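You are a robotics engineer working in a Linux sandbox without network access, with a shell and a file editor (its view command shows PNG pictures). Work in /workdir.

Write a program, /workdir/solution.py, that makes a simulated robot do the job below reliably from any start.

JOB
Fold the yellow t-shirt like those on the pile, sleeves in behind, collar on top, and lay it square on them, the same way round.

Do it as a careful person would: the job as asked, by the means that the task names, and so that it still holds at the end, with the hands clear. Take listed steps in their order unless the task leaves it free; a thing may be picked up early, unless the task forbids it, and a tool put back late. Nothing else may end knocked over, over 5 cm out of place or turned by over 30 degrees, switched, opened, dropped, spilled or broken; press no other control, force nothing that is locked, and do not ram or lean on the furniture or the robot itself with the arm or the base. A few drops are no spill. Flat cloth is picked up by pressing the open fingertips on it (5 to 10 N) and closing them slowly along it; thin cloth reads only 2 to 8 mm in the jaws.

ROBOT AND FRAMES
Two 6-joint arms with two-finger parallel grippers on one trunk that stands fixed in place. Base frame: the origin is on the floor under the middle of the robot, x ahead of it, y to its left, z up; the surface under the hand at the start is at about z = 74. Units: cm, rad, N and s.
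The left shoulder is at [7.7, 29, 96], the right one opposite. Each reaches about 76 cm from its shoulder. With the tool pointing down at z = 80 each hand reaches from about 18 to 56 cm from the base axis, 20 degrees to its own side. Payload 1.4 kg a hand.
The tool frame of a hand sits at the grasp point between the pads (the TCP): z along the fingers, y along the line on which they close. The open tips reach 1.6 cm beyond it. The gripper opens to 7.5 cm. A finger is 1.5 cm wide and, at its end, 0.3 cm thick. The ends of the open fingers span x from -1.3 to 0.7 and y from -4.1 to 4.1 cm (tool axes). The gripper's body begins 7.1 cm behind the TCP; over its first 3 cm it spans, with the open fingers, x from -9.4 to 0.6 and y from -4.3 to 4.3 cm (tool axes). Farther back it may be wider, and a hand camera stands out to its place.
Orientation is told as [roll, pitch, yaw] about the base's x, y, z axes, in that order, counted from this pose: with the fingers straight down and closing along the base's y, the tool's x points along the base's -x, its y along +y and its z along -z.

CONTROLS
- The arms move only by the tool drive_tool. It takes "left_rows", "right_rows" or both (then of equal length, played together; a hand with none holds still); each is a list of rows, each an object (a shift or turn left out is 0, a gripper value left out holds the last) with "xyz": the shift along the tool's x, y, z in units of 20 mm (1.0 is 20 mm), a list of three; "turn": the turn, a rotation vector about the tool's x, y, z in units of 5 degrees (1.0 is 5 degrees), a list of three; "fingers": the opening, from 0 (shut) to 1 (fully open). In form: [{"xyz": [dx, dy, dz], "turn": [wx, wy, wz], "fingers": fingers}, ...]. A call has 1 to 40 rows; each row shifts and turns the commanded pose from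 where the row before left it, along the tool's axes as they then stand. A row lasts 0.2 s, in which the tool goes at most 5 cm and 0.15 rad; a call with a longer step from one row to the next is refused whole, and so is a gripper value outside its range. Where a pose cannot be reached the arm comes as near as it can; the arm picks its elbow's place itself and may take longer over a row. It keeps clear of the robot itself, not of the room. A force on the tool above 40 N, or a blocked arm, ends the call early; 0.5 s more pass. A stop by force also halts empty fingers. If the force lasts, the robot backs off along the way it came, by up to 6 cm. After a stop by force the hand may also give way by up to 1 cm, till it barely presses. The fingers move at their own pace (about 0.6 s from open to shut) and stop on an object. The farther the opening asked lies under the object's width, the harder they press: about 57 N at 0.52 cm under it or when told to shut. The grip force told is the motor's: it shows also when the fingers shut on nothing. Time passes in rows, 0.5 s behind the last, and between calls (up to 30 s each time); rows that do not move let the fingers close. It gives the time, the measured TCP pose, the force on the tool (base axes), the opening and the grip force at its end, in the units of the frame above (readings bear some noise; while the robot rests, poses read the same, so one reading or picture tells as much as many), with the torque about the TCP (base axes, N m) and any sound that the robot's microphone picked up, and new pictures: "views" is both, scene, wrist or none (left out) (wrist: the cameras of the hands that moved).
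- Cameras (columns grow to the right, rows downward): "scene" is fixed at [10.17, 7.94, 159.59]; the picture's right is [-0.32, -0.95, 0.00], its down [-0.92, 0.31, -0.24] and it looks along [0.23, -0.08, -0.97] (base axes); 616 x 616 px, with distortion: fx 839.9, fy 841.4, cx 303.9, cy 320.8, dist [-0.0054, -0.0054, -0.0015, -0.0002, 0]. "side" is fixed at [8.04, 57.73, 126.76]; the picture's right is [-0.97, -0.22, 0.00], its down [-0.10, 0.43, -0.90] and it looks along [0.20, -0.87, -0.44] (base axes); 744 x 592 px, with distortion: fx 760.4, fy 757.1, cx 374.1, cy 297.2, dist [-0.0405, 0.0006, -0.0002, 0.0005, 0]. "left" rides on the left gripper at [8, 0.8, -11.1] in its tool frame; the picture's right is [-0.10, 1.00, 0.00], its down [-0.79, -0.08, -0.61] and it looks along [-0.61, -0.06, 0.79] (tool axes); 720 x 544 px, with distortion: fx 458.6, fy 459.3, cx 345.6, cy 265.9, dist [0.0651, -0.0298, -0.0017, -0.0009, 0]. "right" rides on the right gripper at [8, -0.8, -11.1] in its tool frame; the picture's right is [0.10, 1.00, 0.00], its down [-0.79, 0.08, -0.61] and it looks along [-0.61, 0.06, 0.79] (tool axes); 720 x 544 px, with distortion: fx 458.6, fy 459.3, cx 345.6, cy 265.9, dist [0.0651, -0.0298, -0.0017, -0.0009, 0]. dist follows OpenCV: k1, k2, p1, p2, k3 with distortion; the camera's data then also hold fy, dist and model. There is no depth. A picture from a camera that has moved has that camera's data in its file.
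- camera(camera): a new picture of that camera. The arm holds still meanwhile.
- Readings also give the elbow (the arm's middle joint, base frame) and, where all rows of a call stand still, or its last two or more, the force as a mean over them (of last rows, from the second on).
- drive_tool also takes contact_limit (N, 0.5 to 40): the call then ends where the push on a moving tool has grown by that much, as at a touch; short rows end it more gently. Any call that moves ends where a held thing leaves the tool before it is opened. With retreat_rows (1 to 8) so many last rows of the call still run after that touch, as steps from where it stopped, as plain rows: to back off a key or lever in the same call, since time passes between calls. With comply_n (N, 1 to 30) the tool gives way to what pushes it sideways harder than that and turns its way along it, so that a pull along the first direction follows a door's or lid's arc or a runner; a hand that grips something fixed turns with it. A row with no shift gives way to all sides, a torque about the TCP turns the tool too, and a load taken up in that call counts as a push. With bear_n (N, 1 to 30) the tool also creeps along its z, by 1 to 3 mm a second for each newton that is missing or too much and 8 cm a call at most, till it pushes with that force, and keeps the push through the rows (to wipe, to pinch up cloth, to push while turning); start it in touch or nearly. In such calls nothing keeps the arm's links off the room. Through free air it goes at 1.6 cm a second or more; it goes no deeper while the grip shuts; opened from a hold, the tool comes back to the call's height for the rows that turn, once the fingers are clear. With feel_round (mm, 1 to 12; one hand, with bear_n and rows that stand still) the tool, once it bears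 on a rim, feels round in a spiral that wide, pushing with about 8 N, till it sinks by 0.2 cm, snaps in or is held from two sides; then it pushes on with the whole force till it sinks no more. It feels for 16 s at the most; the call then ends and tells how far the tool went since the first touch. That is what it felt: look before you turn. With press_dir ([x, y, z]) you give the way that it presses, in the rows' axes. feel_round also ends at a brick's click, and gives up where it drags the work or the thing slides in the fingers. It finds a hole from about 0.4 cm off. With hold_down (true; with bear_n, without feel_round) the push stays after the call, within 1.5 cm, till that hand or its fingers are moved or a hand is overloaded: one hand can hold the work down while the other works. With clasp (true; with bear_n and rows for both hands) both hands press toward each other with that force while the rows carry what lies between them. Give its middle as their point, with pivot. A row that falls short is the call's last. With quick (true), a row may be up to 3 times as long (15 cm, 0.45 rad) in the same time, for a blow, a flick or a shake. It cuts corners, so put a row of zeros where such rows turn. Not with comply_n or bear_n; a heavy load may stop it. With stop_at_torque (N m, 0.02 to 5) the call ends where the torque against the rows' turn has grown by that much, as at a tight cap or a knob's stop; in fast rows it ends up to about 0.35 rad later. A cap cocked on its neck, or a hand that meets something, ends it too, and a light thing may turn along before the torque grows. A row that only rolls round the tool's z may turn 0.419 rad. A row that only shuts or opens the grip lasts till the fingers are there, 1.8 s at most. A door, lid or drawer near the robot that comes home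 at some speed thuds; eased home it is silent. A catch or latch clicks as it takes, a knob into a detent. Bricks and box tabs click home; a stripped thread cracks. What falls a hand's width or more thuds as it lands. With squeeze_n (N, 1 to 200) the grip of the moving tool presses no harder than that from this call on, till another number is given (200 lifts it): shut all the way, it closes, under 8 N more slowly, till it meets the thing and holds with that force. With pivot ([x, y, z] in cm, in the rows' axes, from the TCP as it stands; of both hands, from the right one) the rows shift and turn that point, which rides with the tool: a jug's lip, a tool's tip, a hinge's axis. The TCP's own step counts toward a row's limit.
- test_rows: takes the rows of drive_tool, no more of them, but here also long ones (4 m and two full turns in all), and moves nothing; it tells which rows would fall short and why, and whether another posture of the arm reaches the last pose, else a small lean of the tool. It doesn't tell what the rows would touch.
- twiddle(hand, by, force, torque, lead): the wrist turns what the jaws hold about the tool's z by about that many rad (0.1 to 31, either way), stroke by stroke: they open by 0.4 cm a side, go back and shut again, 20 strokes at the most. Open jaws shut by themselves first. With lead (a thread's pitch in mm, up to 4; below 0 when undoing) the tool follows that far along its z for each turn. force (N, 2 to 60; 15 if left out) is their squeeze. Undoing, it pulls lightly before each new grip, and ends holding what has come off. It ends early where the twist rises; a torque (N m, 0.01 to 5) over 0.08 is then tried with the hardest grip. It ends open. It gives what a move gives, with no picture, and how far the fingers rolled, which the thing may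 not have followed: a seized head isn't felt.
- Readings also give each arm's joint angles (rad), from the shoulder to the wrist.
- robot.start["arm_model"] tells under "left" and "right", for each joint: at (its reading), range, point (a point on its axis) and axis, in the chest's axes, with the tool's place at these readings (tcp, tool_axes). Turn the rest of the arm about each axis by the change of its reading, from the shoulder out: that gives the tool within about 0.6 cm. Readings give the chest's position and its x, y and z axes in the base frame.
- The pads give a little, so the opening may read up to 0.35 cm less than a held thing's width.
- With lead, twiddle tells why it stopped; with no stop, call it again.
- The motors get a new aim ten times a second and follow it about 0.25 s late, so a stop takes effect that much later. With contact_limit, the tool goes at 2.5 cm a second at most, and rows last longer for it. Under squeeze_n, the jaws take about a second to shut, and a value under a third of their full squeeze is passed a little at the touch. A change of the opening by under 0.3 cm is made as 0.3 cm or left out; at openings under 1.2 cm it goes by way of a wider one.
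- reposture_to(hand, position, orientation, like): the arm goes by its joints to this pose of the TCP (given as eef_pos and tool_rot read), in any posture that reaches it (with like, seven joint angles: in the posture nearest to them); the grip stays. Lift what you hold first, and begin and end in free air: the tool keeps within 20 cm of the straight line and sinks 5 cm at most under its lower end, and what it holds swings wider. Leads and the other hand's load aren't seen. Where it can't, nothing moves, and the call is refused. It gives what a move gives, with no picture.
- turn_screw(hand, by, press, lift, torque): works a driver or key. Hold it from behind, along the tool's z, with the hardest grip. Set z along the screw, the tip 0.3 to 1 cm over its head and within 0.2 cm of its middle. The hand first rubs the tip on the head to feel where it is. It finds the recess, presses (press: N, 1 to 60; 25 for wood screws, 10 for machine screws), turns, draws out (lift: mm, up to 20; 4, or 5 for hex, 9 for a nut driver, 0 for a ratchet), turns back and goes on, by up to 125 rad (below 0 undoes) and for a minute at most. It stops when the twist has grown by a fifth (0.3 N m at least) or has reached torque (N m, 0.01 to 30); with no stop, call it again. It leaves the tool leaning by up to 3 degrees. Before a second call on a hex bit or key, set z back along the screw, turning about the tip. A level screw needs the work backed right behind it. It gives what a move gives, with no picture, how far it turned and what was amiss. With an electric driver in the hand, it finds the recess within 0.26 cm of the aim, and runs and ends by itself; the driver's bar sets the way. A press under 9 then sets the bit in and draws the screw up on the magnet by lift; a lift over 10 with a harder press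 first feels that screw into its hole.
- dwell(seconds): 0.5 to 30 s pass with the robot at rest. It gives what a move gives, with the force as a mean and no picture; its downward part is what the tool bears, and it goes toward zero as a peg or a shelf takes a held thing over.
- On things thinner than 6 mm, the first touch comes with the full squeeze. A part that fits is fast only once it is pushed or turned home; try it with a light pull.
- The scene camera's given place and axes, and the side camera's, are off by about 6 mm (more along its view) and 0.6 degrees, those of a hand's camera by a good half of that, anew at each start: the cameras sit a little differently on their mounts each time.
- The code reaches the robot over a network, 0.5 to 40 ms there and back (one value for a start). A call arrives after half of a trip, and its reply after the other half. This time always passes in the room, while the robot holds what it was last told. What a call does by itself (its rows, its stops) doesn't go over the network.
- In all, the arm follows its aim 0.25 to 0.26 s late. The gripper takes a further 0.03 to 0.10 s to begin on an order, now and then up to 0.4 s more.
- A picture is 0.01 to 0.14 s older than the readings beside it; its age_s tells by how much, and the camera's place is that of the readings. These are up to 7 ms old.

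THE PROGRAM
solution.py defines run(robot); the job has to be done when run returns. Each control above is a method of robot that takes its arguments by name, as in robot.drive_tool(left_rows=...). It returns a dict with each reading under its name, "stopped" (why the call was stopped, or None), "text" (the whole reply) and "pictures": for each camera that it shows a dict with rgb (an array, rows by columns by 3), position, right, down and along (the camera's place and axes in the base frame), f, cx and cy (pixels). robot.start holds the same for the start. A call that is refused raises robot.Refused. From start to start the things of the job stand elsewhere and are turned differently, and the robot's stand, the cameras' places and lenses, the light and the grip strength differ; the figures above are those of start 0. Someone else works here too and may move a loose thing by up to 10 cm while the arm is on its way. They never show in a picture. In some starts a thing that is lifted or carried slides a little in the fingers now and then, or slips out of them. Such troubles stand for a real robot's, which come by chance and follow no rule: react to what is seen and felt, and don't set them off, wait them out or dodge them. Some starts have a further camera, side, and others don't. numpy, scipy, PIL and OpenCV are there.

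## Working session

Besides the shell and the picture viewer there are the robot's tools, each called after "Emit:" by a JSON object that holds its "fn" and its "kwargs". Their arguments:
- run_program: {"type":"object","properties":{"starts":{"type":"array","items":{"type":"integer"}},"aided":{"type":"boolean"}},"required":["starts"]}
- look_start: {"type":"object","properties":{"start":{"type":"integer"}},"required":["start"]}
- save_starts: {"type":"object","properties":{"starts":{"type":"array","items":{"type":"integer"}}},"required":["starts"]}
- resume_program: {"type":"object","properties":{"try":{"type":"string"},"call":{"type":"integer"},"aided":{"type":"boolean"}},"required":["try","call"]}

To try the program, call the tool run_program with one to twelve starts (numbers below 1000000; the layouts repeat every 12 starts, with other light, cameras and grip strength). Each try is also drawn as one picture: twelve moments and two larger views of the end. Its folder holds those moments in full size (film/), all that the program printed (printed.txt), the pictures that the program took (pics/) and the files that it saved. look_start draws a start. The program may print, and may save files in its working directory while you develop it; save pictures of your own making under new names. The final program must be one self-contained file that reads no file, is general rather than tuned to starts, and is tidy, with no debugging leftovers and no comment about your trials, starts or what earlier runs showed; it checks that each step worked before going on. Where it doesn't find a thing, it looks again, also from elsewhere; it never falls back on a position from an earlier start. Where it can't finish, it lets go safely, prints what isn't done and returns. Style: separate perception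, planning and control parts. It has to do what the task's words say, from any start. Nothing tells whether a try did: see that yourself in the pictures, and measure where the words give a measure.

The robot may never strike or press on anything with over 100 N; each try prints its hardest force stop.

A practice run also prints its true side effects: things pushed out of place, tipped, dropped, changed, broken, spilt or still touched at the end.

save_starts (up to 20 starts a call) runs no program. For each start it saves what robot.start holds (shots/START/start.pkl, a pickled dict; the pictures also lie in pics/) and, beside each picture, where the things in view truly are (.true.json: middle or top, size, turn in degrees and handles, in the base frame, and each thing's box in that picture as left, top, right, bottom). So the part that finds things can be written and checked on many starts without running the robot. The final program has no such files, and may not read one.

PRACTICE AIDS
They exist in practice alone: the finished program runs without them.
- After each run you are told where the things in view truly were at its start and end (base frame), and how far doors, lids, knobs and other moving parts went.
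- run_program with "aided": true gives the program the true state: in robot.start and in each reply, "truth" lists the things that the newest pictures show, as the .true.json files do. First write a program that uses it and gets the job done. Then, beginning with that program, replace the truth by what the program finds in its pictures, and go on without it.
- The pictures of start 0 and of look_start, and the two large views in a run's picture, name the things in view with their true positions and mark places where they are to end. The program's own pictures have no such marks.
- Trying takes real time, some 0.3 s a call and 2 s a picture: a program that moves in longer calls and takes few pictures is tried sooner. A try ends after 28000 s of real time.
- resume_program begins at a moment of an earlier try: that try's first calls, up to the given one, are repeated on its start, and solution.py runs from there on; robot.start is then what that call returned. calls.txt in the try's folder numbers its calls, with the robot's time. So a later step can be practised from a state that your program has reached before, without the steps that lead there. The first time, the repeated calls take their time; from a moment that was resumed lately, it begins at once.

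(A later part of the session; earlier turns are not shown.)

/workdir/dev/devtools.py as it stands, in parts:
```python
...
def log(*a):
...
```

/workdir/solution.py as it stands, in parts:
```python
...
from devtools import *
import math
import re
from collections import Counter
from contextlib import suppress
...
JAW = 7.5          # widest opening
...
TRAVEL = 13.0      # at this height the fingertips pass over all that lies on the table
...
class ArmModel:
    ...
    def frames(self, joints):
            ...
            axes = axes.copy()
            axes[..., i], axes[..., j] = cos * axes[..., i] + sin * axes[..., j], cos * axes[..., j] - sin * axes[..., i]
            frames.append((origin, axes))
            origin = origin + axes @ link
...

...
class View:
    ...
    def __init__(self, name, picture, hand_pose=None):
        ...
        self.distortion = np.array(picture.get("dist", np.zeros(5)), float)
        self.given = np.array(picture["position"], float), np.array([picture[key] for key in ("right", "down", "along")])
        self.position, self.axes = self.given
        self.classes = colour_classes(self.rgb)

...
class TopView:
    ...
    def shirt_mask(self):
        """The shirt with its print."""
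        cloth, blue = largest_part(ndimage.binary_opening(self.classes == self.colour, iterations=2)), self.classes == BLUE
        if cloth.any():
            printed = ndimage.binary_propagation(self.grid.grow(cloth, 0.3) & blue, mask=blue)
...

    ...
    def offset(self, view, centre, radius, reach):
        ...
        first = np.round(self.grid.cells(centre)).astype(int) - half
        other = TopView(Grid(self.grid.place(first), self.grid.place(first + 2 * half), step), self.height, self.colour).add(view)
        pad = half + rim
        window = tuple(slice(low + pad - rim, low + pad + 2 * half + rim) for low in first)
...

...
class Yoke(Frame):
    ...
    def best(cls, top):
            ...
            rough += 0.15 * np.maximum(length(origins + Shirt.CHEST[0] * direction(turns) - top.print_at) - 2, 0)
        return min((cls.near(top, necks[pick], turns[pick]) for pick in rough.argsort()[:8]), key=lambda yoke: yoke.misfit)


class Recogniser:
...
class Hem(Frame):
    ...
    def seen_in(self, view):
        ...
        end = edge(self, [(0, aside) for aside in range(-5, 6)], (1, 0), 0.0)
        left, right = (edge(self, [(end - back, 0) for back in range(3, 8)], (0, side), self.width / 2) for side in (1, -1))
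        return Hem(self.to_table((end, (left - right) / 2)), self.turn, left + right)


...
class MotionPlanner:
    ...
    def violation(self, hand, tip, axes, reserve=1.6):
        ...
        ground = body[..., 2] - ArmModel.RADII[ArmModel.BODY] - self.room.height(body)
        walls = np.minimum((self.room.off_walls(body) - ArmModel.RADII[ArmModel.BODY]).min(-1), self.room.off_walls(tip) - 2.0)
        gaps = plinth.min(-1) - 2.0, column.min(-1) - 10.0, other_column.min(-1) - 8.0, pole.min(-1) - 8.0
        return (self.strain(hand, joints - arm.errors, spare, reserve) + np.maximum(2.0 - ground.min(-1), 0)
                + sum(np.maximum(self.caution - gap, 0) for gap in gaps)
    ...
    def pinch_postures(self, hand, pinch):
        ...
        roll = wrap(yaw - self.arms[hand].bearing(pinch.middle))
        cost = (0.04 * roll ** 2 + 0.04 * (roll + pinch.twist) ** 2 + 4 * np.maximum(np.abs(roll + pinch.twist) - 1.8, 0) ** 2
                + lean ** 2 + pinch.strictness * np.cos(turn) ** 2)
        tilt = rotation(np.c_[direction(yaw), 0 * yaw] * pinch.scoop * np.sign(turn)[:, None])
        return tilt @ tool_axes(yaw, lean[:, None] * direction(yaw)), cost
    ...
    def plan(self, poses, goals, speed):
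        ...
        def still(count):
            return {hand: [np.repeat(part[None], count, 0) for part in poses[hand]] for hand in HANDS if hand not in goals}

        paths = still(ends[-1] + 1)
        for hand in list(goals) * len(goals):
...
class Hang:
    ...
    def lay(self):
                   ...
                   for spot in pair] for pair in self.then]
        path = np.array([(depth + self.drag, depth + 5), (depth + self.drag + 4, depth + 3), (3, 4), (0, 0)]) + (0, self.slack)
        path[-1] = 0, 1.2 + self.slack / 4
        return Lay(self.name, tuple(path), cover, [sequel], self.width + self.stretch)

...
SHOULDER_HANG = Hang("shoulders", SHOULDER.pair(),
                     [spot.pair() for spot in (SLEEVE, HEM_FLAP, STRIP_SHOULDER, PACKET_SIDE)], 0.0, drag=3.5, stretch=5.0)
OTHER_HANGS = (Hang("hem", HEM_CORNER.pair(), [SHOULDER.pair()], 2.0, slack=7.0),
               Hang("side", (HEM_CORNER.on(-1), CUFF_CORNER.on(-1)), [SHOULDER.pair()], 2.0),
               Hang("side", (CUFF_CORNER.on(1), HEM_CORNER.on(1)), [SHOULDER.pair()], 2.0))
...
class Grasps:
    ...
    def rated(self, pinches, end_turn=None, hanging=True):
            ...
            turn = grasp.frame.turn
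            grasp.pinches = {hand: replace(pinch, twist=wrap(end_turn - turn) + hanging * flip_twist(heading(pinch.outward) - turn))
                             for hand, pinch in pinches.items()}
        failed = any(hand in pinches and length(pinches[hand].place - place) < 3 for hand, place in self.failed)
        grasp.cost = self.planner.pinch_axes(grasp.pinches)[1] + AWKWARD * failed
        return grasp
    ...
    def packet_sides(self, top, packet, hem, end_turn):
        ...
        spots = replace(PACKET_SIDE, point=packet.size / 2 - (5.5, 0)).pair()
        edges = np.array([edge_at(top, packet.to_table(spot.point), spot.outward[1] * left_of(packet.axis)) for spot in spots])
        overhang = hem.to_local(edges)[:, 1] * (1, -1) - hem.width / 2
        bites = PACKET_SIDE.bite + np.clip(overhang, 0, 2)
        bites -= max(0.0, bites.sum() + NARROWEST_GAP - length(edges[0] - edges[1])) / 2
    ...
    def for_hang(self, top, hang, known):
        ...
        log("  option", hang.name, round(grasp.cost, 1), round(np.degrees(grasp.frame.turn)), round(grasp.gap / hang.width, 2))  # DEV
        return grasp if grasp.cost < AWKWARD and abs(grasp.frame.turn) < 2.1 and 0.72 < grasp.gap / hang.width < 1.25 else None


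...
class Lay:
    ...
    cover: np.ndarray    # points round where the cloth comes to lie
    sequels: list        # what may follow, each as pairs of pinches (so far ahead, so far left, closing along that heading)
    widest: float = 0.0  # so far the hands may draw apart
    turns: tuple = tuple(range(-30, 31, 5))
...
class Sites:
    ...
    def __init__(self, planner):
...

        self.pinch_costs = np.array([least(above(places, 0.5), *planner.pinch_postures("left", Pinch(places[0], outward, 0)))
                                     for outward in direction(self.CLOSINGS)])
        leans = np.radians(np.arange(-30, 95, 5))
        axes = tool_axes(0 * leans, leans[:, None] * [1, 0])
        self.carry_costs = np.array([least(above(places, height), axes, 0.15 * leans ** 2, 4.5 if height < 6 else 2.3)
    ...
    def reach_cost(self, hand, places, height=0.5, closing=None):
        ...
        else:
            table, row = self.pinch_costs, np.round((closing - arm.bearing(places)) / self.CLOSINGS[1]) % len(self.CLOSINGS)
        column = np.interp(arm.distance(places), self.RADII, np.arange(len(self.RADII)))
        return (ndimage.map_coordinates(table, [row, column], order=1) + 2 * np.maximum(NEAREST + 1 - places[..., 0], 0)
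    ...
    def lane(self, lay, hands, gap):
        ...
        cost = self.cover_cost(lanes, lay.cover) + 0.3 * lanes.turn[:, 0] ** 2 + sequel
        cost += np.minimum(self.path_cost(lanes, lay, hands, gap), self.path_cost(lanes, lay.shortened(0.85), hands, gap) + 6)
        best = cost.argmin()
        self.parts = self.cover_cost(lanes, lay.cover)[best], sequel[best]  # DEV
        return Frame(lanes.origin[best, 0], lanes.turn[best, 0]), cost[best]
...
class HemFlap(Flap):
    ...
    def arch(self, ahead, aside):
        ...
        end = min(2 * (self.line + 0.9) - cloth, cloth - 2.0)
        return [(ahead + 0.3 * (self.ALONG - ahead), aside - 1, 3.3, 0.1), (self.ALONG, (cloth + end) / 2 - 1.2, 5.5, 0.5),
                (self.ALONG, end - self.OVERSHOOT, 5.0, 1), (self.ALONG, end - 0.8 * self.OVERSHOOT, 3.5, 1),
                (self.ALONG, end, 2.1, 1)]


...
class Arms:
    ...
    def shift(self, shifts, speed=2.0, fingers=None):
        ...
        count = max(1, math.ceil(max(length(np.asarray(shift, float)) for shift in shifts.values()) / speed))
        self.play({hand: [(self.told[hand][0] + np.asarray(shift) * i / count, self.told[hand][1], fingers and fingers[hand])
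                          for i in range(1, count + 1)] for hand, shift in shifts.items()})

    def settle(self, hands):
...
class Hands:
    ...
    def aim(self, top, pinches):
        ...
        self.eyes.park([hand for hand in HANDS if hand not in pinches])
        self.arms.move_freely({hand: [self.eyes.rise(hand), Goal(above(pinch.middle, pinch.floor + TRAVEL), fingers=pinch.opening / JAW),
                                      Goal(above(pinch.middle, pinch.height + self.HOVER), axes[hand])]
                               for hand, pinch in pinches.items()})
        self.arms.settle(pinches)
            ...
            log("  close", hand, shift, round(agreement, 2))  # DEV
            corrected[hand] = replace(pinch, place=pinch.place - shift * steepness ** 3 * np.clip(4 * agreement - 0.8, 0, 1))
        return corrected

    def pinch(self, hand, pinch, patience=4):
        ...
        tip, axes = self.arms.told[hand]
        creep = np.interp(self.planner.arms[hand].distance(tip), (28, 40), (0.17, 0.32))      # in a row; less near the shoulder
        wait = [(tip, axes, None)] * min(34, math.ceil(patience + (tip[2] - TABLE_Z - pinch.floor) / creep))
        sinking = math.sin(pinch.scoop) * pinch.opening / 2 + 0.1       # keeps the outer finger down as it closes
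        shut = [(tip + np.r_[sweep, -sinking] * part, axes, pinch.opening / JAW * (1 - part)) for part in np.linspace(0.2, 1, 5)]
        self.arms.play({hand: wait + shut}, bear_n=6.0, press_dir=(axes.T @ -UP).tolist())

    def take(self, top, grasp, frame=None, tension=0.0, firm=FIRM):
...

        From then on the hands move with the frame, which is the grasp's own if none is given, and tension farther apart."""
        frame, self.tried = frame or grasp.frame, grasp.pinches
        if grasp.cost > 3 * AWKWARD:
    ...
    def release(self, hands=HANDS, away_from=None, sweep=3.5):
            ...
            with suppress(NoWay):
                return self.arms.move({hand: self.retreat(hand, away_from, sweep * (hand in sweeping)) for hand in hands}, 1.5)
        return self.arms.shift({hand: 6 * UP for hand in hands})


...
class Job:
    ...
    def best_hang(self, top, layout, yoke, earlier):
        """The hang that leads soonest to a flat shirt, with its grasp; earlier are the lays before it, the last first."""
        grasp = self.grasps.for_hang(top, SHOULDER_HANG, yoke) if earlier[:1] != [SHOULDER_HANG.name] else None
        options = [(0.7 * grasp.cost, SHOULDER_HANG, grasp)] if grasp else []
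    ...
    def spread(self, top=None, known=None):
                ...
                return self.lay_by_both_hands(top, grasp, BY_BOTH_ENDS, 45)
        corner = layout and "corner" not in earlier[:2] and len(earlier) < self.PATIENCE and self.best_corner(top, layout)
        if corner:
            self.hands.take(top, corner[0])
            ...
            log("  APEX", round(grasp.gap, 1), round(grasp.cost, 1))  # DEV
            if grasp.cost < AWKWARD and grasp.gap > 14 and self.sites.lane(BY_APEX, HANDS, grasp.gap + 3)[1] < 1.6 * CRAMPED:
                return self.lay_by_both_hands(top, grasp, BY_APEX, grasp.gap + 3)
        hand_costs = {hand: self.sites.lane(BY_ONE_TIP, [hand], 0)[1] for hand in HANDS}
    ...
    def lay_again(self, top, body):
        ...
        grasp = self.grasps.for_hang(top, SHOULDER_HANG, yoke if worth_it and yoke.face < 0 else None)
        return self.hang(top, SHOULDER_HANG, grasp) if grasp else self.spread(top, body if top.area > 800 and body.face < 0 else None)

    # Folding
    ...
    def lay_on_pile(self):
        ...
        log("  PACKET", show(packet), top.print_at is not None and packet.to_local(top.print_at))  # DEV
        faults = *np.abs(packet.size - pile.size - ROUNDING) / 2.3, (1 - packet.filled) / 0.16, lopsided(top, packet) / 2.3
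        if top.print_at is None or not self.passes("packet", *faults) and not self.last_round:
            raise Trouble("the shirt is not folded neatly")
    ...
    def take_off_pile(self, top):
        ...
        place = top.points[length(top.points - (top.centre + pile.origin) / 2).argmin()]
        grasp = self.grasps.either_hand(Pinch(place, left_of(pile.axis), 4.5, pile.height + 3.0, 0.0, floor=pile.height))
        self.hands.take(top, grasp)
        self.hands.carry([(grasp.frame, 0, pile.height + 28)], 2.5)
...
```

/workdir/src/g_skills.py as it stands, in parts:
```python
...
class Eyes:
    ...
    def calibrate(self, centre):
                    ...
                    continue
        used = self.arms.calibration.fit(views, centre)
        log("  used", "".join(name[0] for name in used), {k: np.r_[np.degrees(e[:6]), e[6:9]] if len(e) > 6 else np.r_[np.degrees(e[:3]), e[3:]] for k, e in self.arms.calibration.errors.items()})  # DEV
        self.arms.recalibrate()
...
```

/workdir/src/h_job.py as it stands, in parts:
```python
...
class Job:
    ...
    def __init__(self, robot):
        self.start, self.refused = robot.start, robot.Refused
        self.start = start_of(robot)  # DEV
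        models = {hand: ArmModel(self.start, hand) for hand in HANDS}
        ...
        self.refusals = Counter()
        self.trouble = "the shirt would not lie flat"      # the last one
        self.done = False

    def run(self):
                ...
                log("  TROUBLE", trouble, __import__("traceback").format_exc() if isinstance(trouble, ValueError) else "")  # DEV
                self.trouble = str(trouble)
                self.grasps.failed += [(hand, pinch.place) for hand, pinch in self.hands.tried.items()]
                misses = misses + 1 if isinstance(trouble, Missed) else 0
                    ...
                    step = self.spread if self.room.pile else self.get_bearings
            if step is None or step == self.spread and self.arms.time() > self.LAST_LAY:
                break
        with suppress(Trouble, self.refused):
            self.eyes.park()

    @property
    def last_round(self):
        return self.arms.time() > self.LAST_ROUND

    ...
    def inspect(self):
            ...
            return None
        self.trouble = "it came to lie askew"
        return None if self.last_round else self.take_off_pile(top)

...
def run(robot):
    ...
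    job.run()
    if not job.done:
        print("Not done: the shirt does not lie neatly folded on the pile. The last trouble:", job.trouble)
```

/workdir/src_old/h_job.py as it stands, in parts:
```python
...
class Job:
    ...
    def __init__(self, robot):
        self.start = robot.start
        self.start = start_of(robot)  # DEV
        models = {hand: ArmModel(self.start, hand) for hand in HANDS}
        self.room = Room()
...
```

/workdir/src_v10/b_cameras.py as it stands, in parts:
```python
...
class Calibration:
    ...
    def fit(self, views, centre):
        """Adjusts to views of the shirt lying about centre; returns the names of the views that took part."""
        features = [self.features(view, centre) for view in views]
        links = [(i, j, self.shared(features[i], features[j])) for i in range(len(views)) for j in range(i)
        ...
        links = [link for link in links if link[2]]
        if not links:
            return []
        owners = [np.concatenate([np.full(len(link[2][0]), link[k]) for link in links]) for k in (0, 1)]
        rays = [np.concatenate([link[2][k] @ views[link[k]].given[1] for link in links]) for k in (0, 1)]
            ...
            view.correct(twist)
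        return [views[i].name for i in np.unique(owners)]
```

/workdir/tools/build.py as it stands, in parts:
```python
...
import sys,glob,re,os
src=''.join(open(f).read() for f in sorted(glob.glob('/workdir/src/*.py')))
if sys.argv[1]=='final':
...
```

```bash
cd /workdir; python3 tools/build.py final; cp solution.py /tmp/before.py; python3 - <<'E'
import glob,re
files={f:open(f).read() for f in sorted(glob.glob('src/*.py'))}
def rep(a,b):
    hits=[f for f in files if a in files[f]]
    assert len(hits)==1 and files[hits[0]].count(a)==1,(a,hits)
    files[hits[0]]=files[hits[0]].replace(a,b)
rep('''            axes[..., i], axes[..., j] = cos * axes[..., i] + sin * axes[..., j], cos * axes[..., j] - sin * axes[..., i]
''','''            axes[..., i], axes[..., j] = (cos * axes[..., i] + sin * axes[..., j],
                                          cos * axes[..., j] - sin * axes[..., i])
''')
rep('''        self.given = np.array(picture["position"], float), np.array([picture[key] for key in ("right", "down", "along")])
''','''        self.given = (np.array(picture["position"], float),
                      np.array([picture[key] for key in ("right", "down", "along")]))
''')
rep('''        cloth, blue = largest_part(ndimage.binary_opening(self.classes == self.colour, iterations=2)), self.classes == BLUE
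''','''        cloth = largest_part(ndimage.binary_opening(self.classes == self.colour, iterations=2))
        blue = self.classes == BLUE
''')
rep('''        other = TopView(Grid(self.grid.place(first), self.grid.place(first + 2 * half), step), self.height, self.colour).add(view)
''','''        patch = Grid(self.grid.place(first), self.grid.place(first + 2 * half), step)
        other = TopView(patch, self.height, self.colour).add(view)
''')
rep('''        return min((cls.near(top, necks[pick], turns[pick]) for pick in rough.argsort()[:8]), key=lambda yoke: yoke.misfit)
''','''        return min((cls.near(top, necks[pick], turns[pick]) for pick in rough.argsort()[:8]),
                   key=lambda yoke: yoke.misfit)
''')
rep('''        left, right = (edge(self, [(end - back, 0) for back in range(3, 8)], (0, side), self.width / 2) for side in (1, -1))
''','''        left, right = (edge(self, [(end - back, 0) for back in range(3, 8)], (0, side), self.width / 2)
                       for side in (1, -1))
''')
rep('''        walls = np.minimum((self.room.off_walls(body) - ArmModel.RADII[ArmModel.BODY]).min(-1), self.room.off_walls(tip) - 2.0)
''','''        walls = np.minimum((self.room.off_walls(body) - ArmModel.RADII[ArmModel.BODY]).min(-1),
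                           self.room.off_walls(tip) - 2.0)
''')
rep('''        cost = (0.04 * roll ** 2 + 0.04 * (roll + pinch.twist) ** 2 + 4 * np.maximum(np.abs(roll + pinch.twist) - 1.8, 0) ** 2
''','''        cost = (0.04 * roll ** 2 + 0.04 * (roll + pinch.twist) ** 2
                + 4 * np.maximum(np.abs(roll + pinch.twist) - 1.8, 0) ** 2
''')
rep('''            return {hand: [np.repeat(part[None], count, 0) for part in poses[hand]] for hand in HANDS if hand not in goals}
''','''            return {hand: [np.repeat(part[None], count, 0) for part in poses[hand]]
                    for hand in HANDS if hand not in goals}
''')
rep('''        path = np.array([(depth + self.drag, depth + 5), (depth + self.drag + 4, depth + 3), (3, 4), (0, 0)]) + (0, self.slack)
''','''        path = np.array([(depth + self.drag, depth + 5), (depth + self.drag + 4, depth + 3), (3, 4), (0, 0)])
        path[:, 1] += self.slack
''')
rep('''                     [spot.pair() for spot in (SLEEVE, HEM_FLAP, STRIP_SHOULDER, PACKET_SIDE)], 0.0, drag=3.5, stretch=5.0)
''','''                     [spot.pair() for spot in (SLEEVE, HEM_FLAP, STRIP_SHOULDER, PACKET_SIDE)],
                     0.0, drag=3.5, stretch=5.0)
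''')
rep('''            grasp.pinches = {hand: replace(pinch, twist=wrap(end_turn - turn) + hanging * flip_twist(heading(pinch.outward) - turn))
                             for hand, pinch in pinches.items()}
''','''            grasp.pinches = {
                hand: replace(pinch, twist=wrap(end_turn - turn) + hanging * flip_twist(heading(pinch.outward) - turn))
                for hand, pinch in pinches.items()}
''')
rep('''        edges = np.array([edge_at(top, packet.to_table(spot.point), spot.outward[1] * left_of(packet.axis)) for spot in spots])
''','''        edges = np.array([edge_at(top, packet.to_table(spot.point), spot.outward[1] * left_of(packet.axis))
                          for spot in spots])
''')
rep('''        return grasp if grasp.cost < AWKWARD and abs(grasp.frame.turn) < 2.1 and 0.72 < grasp.gap / hang.width < 1.25 else None
''','''        fits = abs(grasp.frame.turn) < 2.1 and 0.72 < grasp.gap / hang.width < 1.25
        return grasp if fits and grasp.cost < AWKWARD else None
''')
rep('''    sequels: list        # what may follow, each as pairs of pinches (so far ahead, so far left, closing along that heading)
''','''    sequels: list        # what may follow, each as pairs of pinches (so far ahead, so far left, closing that way)
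''')
rep('''        self.pinch_costs = np.array([least(above(places, 0.5), *planner.pinch_postures("left", Pinch(places[0], outward, 0)))
                                     for outward in direction(self.CLOSINGS)])
''','''        self.pinch_costs = np.array([
            least(above(places, 0.5), *planner.pinch_postures("left", Pinch(places[0], outward, 0)))
            for outward in direction(self.CLOSINGS)])
''')
rep('''            table, row = self.pinch_costs, np.round((closing - arm.bearing(places)) / self.CLOSINGS[1]) % len(self.CLOSINGS)
''','''            table = self.pinch_costs
            row = np.round((closing - arm.bearing(places)) / self.CLOSINGS[1]) % len(self.CLOSINGS)
''')
rep('''        cost += np.minimum(self.path_cost(lanes, lay, hands, gap), self.path_cost(lanes, lay.shortened(0.85), hands, gap) + 6)
''','''        cost += np.minimum(self.path_cost(lanes, lay, hands, gap),
                           self.path_cost(lanes, lay.shortened(0.85), hands, gap) + 6)
''')
rep('''        return [(ahead + 0.3 * (self.ALONG - ahead), aside - 1, 3.3, 0.1), (self.ALONG, (cloth + end) / 2 - 1.2, 5.5, 0.5),
                (self.ALONG, end - self.OVERSHOOT, 5.0, 1), (self.ALONG, end - 0.8 * self.OVERSHOOT, 3.5, 1),
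                (self.ALONG, end, 2.1, 1)]
''','''        return [(ahead + 0.3 * (self.ALONG - ahead), aside - 1, 3.3, 0.1),
                (self.ALONG, (cloth + end) / 2 - 1.2, 5.5, 0.5), (self.ALONG, end - self.OVERSHOOT, 5.0, 1),
                (self.ALONG, end - 0.8 * self.OVERSHOOT, 3.5, 1), (self.ALONG, end, 2.1, 1)]
''')
rep('''        self.play({hand: [(self.told[hand][0] + np.asarray(shift) * i / count, self.told[hand][1], fingers and fingers[hand])
                          for i in range(1, count + 1)] for hand, shift in shifts.items()})
''','''        self.play({hand: [(self.told[hand][0] + np.asarray(shift) * i / count, self.told[hand][1],
                           fingers and fingers[hand]) for i in range(1, count + 1)] for hand, shift in shifts.items()})
''')
rep('''        self.arms.move_freely({hand: [self.eyes.rise(hand), Goal(above(pinch.middle, pinch.floor + TRAVEL), fingers=pinch.opening / JAW),
''','''        self.arms.move_freely({hand: [self.eyes.rise(hand),
                                      Goal(above(pinch.middle, pinch.floor + TRAVEL), fingers=pinch.opening / JAW),
''')
rep('''            corrected[hand] = replace(pinch, place=pinch.place - shift * steepness ** 3 * np.clip(4 * agreement - 0.8, 0, 1))
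''','''            trust = steepness ** 3 * np.clip(4 * agreement - 0.8, 0, 1)
            corrected[hand] = replace(pinch, place=pinch.place - trust * shift)
''')
rep('''        creep = np.interp(self.planner.arms[hand].distance(tip), (28, 40), (0.17, 0.32))      # in a row; less near the shoulder
''','''        creep = np.interp(self.planner.arms[hand].distance(tip), (28, 40), (0.17, 0.32))      # so far it sinks in a row
''')
rep('''        shut = [(tip + np.r_[sweep, -sinking] * part, axes, pinch.opening / JAW * (1 - part)) for part in np.linspace(0.2, 1, 5)]
''','''        shut = [(tip + np.r_[sweep, -sinking] * part, axes, pinch.opening / JAW * (1 - part))
                for part in np.linspace(0.2, 1, 5)]
''')
rep('''        From then on the hands move with the frame, which is the grasp's own if none is given, and tension farther apart."""
''','''        From then on the hands move with the frame (the grasp's own if none is given), and tension farther apart."""
''')
rep('''                return self.arms.move({hand: self.retreat(hand, away_from, sweep * (hand in sweeping)) for hand in hands}, 1.5)
''','''                return self.arms.move({hand: self.retreat(hand, away_from, sweep * (hand in sweeping))
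                                       for hand in hands}, 1.5)
''')
rep('''        """The hang that leads soonest to a flat shirt, with its grasp; earlier are the lays before it, the last first."""
''','''        """The hang that leads soonest to a flat shirt, with its grasp; earlier are the lays so far, the last first."""
''')
rep('''        corner = layout and "corner" not in earlier[:2] and len(earlier) < self.PATIENCE and self.best_corner(top, layout)
''','''        corner = (layout and "corner" not in earlier[:2] and len(earlier) < self.PATIENCE
                  and self.best_corner(top, layout))
''')
rep('''            if grasp.cost < AWKWARD and grasp.gap > 14 and self.sites.lane(BY_APEX, HANDS, grasp.gap + 3)[1] < 1.6 * CRAMPED:
''','''            if (grasp.cost < AWKWARD and grasp.gap > 14
                    and self.sites.lane(BY_APEX, HANDS, grasp.gap + 3)[1] < 1.6 * CRAMPED):
''')
rep('''        return self.hang(top, SHOULDER_HANG, grasp) if grasp else self.spread(top, body if top.area > 800 and body.face < 0 else None)
''','''        if grasp:
            return self.hang(top, SHOULDER_HANG, grasp)
        return self.spread(top, body if top.area > 800 and body.face < 0 else None)
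''')
rep('''        faults = *np.abs(packet.size - pile.size - ROUNDING) / 2.3, (1 - packet.filled) / 0.16, lopsided(top, packet) / 2.3
''','''        faults = (*np.abs(packet.size - pile.size - ROUNDING) / 2.3, (1 - packet.filled) / 0.16,
                  lopsided(top, packet) / 2.3)
''')
rep('''        grasp = self.grasps.either_hand(Pinch(place, left_of(pile.axis), 4.5, pile.height + 3.0, 0.0, floor=pile.height))
''','''        pinch = Pinch(place, left_of(pile.axis), 4.5, pile.height + 3.0, 0.0, floor=pile.height)
        grasp = self.grasps.either_hand(pinch)
''')
rep('''import math
import re
''','''"""Spreads the yellow t-shirt out, folds it, and lays it square on the pile.

The shirt is picked up and laid down till it can be hung by its shoulders and laid flat, face down. Its sides are
folded in, its shoulders are taken over to the hem, and both hands carry the packet to the pile. Each step is checked
in the pictures; after a bad one the shirt is spread out again.
"""
import math
import re
''')
for f,t in files.items(): open(f,'w').write(t)
E
python3 tools/build.py final; awk 'length>120{print FNR": "$0}' solution.py; python3 - <<'E'
import ast,difflib
a=ast.unparse(ast.parse(open('/tmp/before.py').read())).splitlines(); b=ast.unparse(ast.parse(open('/workdir/solution.py').read())).splitlines()
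for l in difflib.unified_diff(a,b,lineterm='',n=0): print(l[:200])
# unused names
import re,collections
src=open('/workdir/solution.py').read(); t=ast.parse(src)
names=[n.name for n in ast.walk(t) if isinstance(n,(ast.FunctionDef,ast.ClassDef))]+[x.id for n in ast.walk(t) if isinstance(n,ast.Assign) for tt in n.targets for x in ast.walk(tt) if isinstance(x,ast.Name)]+[x.attr for n in ast.walk(t) if isinstance(n,ast.Assign) for tt in n.targets for x in ast.walk(tt) if isinstance(x,ast.Attribute)]
print([n for n in set(names) if len(re.findall(r'\b'+n+r'\b',src))<2])
E
```

```text
--- 
+++ 
@@ -0,0 +1,6 @@
+"""Spreads the yellow t-shirt out, folds it, and lays it square on the pile.
+
+The shirt is picked up and laid down till it can be hung by its shoulders and laid flat, face down. Its sides are
+folded in, its shoulders are taken over to the hem, and both hands carry the packet to the pile. Each step is checked
+in the pictures; after a bad one the shirt is spread out again.
+"""
@@ -482 +488,2 @@
-        cloth, blue = (largest_part(ndimage.binary_opening(self.classes == self.colour, iterations=2)), self.classes == BLUE)
+        cloth = largest_part(ndimage.binary_opening(self.classes == self.colour, iterations=2))
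+        blue = self.classes == BLUE
@@ -521 +528,2 @@
-        other = TopView(Grid(self.grid.place(first), self.grid.place(first + 2 * half), step), self.height, self.colour).add(view)
+        patch = Grid(self.grid.place(first), self.grid.place(first + 2 * half), step)
+        other = TopView(patch, self.height, self.colour).add(view)
@@ -1107 +1115,2 @@
-        path = np.array([(depth + self.drag, depth + 5), (depth + self.drag + 4, depth + 3), (3, 4), (0, 0)]) + (0, self.slack)
+        path = np.array([(depth + self.drag, depth + 5), (depth + self.drag + 4, depth + 3), (3, 4), (0, 0)])
+        path[:, 1] += self.slack
@@ -1184 +1193,2 @@
-        return grasp if grasp.cost < AWKWARD and abs(grasp.frame.turn) < 2.1 and (0.72 < grasp.gap / hang.width < 1.25) else None
+        fits = abs(grasp.frame.turn) < 2.1 and 0.72 < grasp.gap / hang.width < 1.25
+        return grasp if fits and grasp.cost < AWKWARD else None
@@ -1230 +1240,2 @@
-            table, row = (self.pinch_costs, np.round((closing - arm.bearing(places)) / self.CLOSINGS[1]) % len(self.CLOSINGS))
+            table = self.pinch_costs
+            row = np.round((closing - arm.bearing(places)) / self.CLOSINGS[1]) % len(self.CLOSINGS)
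@@ -1629 +1640,2 @@
-            corrected[hand] = replace(pinch, place=pinch.place - shift * steepness ** 3 * np.clip(4 * agreement - 0.8, 0, 1))
+            trust = steepness ** 3 * np.clip(4 * agreement - 0.8, 0, 1)
+            corrected[hand] = replace(pinch, place=pinch.place - trust * shift)
@@ -1648 +1660 @@
-        From then on the hands move with the frame, which is the grasp's own if none is given, and tension farther apart."""
+        From then on the hands move with the frame (the grasp's own if none is given), and tension farther apart."""
@@ -1844 +1856 @@
-        """The hang that leads soonest to a flat shirt, with its grasp; earlier are the lays before it, the last first."""
+        """The hang that leads soonest to a flat shirt, with its grasp; earlier are the lays so far, the last first."""
@@ -1945 +1957,3 @@
-        return self.hang(top, SHOULDER_HANG, grasp) if grasp else self.spread(top, body if top.area > 800 and body.face < 0 else None)
+        if grasp:
+            return self.hang(top, SHOULDER_HANG, grasp)
+        return self.spread(top, body if top.area > 800 and body.face < 0 else None)
@@ -2016 +2030,2 @@
-        grasp = self.grasps.either_hand(Pinch(place, left_of(pile.axis), 4.5, pile.height + 3.0, 0.0, floor=pile.height))
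+        pinch = Pinch(place, left_of(pile.axis), 4.5, pile.height + 3.0, 0.0, floor=pile.height)
+        grasp = self.grasps.either_hand(pinch)
['used']
```

```bash
cd /workdir; python3 - <<'E'
import sys; sys.path.insert(0,'tools')
from sub import sub
sub('src/b_cameras.py',
('''        """Adjusts to views of the shirt lying about centre; returns the names of the views that took part."""
''','''        """Adjusts to views of the shirt lying about centre."""
'''),
('''        if not links:
            return []
''','''        if not links:
            return
'''),
('''        return [views[i].name for i in np.unique(owners)]
''',''))
sub('src/g_skills.py',
('''        used = self.arms.calibration.fit(views, centre)
''','''        self.arms.calibration.fit(views, centre)
'''),
('''log("  used", "".join(name[0] for name in used), {k''','''log("  used", {k'''))
sub('src/h_job.py',
('''        self.trouble = "the shirt would not lie flat"      # the last one
''',''),
('''                self.trouble = str(trouble)
''','''                self.report(trouble)
'''),
('''            if step is None or step == self.spread and self.arms.time() > self.LAST_LAY:
                break
        with suppress(Trouble, self.refused):
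            self.eyes.park()
''','''            if step is None or step == self.spread and self.arms.time() > self.LAST_LAY:
                break
        with suppress(Trouble, self.refused):
            self.eyes.park()

    def report(self, trouble):
        print(f"Setback at {self.arms.time():.0f} s: {trouble}")
'''),
('''        self.trouble = "it came to lie askew"
''','''        self.report("the shirt does not lie square on the pile")
'''),
('''    if not job.done:
        print("Not done: the shirt does not lie neatly folded on the pile. The last trouble:", job.trouble)
''','''    print("The shirt lies folded on the pile." if job.done else "Not done: the shirt is not neatly folded on the pile.")
'''))
E
python3 tools/build.py dev >/dev/null; (timeout 200 python3 dev/replay.py 105 48 12 15 2>&1 | tail -3);  (timeout 200 python3 dev/replay.py 106 70 5 10 2>&1 | grep -v "^t=" | tail -12); python3 tools/build.py final;  awk 'length>120{print FNR": "$0}' solution.py; grep -n "trouble" solution.py
```

```text
--- top 15
  FINAL (37.2,-35.4,342) size [18.7 18.6] h8.5 fill 0.95 stray 0.3 [-0.1  0. ] 1.0 edges 0.5 [-0.2  0.5]
  UNCOVERED -0.0
  HELD [0.3] 0.0
  LAY tip (42.0,10.5,80)
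--- top 10
  SEEN None (52.7,36.9,191) 0.33 -1
  ENDS 34.6 0.6
  LAY ends (36.0,27.0,0) 7.0
  pinch {'left': (array([48.9, 48.1]), 0.0, array([ 5., -3.])), 'right': (array([42.9, 14. ]), 10.0, array([30., -1.]))} 0.57
  close left [0. 0.] 0.0
  close right [0. 0.] 0.0
  HELD [0.3, 0.3] 34.6
  GAP 34.6 51.0
  RELANE (36.0,27.0,0) 7.0
2043:        self.lays = []           # the names of the lays since the last trouble
2057:            except (Trouble, ValueError, self.refused) as trouble:
2058:                self.report(trouble)
2060:                misses = misses + 1 if isinstance(trouble, Missed) else 0
2069:    def report(self, trouble):
2070:        print(f"Setback at {self.arms.time():.0f} s: {trouble}")
2083:        """After trouble: cloth that still hangs from a hand is laid on the table."""
```

```bash
cd /workdir; ls shots | head -30 | tr '\n' ' '; sed -i 's/self.lays = \[\]$/self.lays = []/' src/h_job.py; (timeout 400 python3 dev/fake.py 3 2>&1 | tail -12)
```

```text
0 1 10 11 12 13 14 15 16 17 18 19 2 20 21 22 23 24 25 26 27 28 29 3 30 31 32 33 34 35 Not done: the shirt is not neatly folded on the pile.
done 234.22981071472168
```

```bash
cd /workdir; python3 - <<'E'
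import sys; sys.path.insert(0,'tools')
s=open('src/h_job.py').read()
s=s.replace('''        self.start, self.refused = robot.start, robot.Refused
''','''        self.start = robot.start
        self.mishaps = Trouble, robot.Refused, ValueError, IndexError, cv2.error      # the last three: a useless view
''').replace("except (Trouble, ValueError, self.refused) as trouble","except self.mishaps as trouble").replace("suppress(Trouble, self.refused)","suppress(*self.mishaps)")
open('src/h_job.py','w').write(s)
E
grep -n "refused\|mishaps" src/*.py; python3 tools/build.py final; python3 -m py_compile solution.py; awk 'length>120' solution.py; (timeout 25 python3 dev/fake.py 5 2>&1 | tail -5); rm -rf src_v11; cp -r src src_v11; cp solution.py src_v11/solution_final.txt; sed -n 2020,2100p solution.py
```

```text
src/h_job.py:17:        self.mishaps = Trouble, robot.Refused, ValueError, IndexError, cv2.error      # the last three: a useless view
src/h_job.py:42:            except self.mishaps as trouble:
src/h_job.py:52:        with suppress(*self.mishaps):
src/h_job.py:72:        with suppress(*self.mishaps):
src/h_job.py:78:        with suppress(*self.mishaps):


# ======================================================================================
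# The job
# ======================================================================================

class Job:
    """Each step looks at the shirt, checks the step before it, acts, and returns the step that comes next."""

    MAX_STEPS = 120
    LAST_ROUND = 1800    # s; from then on the shirt is not unfolded again
    LAST_LAY = 2050      # s; from then on it is not spread any further
    PATIENCE = 12        # after so many lays that have not led to a flat shirt, spreading begins afresh

    def __init__(self, robot):
        self.start = robot.start
        self.mishaps = Trouble, robot.Refused, ValueError, IndexError, cv2.error      # the last three: a useless view
        models = {hand: ArmModel(self.start, hand) for hand in HANDS}
        self.room = Room()
        planner = MotionPlanner(models, self.room)
        self.arms = Arms(robot, planner, Calibration(models))
        self.eyes = Eyes(self.arms, self.room)
        self.hands = Hands(self.arms, self.eyes)
        self.grasps, self.sites, self.recogniser = Grasps(planner), Sites(planner), Recogniser()
        self.lays = []           # the names of the lays since the last trouble
        self.lane = None         # of the last lay
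        self.flaps = 0           # so many side folds since the shirt lay flat
        self.expected = None     # how the shirt is to lie when it is flat
        self.hem = None          # where it lay as the shoulders were folded over it
        self.refusals = Counter()
        self.done = False

    def run(self):
        """Takes step after step. Between steps the hands hold nothing."""
        step, misses = self.get_bearings, 0
        for _ in range(self.MAX_STEPS):
            try:
                step, misses = step(), 0
            except self.mishaps as trouble:
                self.report(trouble)
                self.grasps.failed += [(hand, pinch.place) for hand, pinch in self.hands.tried.items()]
                misses = misses + 1 if isinstance(trouble, Missed) else 0
                if not 0 < misses < 3:
                    self.let_go()
                    step = self.spread if self.room.pile else self.get_bearings
            if step is None or step == self.spread and self.arms.time() > self.LAST_LAY:
                break
        with suppress(*self.mishaps):
            self.eyes.park()

    def report(self, trouble):
        print(f"Setback at {self.arms.time():.0f} s: {trouble}")

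    @property
    def last_round(self):
        return self.arms.time() > self.LAST_ROUND

    def passes(self, check, *faults):
        """Faults are 1 at their limits. Each refusal makes that check a little milder, so the job comes to an end."""
        passed = max(faults) < 1 + 0.1 * self.refusals[check]
        self.refusals[check] += not passed
        return passed

    def let_go(self):
        """After trouble: cloth that still hangs from a hand is laid on the table."""
        hanging = [hand for hand in self.hands.held if self.arms.opening(hand) > Hands.EMPTY
                   and self.arms.tip(hand)[2] > TABLE_Z + 10]
        with suppress(*self.mishaps):
            self.hands.release([hand for hand in HANDS if hand not in hanging[:1]])
            if hanging:
                self.lays = []
                self.eyes.park([OTHER[hanging[0]]])
                self.lay_by_one_hand(BY_ONE_TIP, self.arms.tip(hanging[0])[:2])
        with suppress(*self.mishaps):
            self.hands.release()

    def get_bearings(self):
        views = [View(name, picture) for name, picture in self.start["pictures"].items()]
        for view in views:
            self.room.add(view)
        self.room.update()
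```

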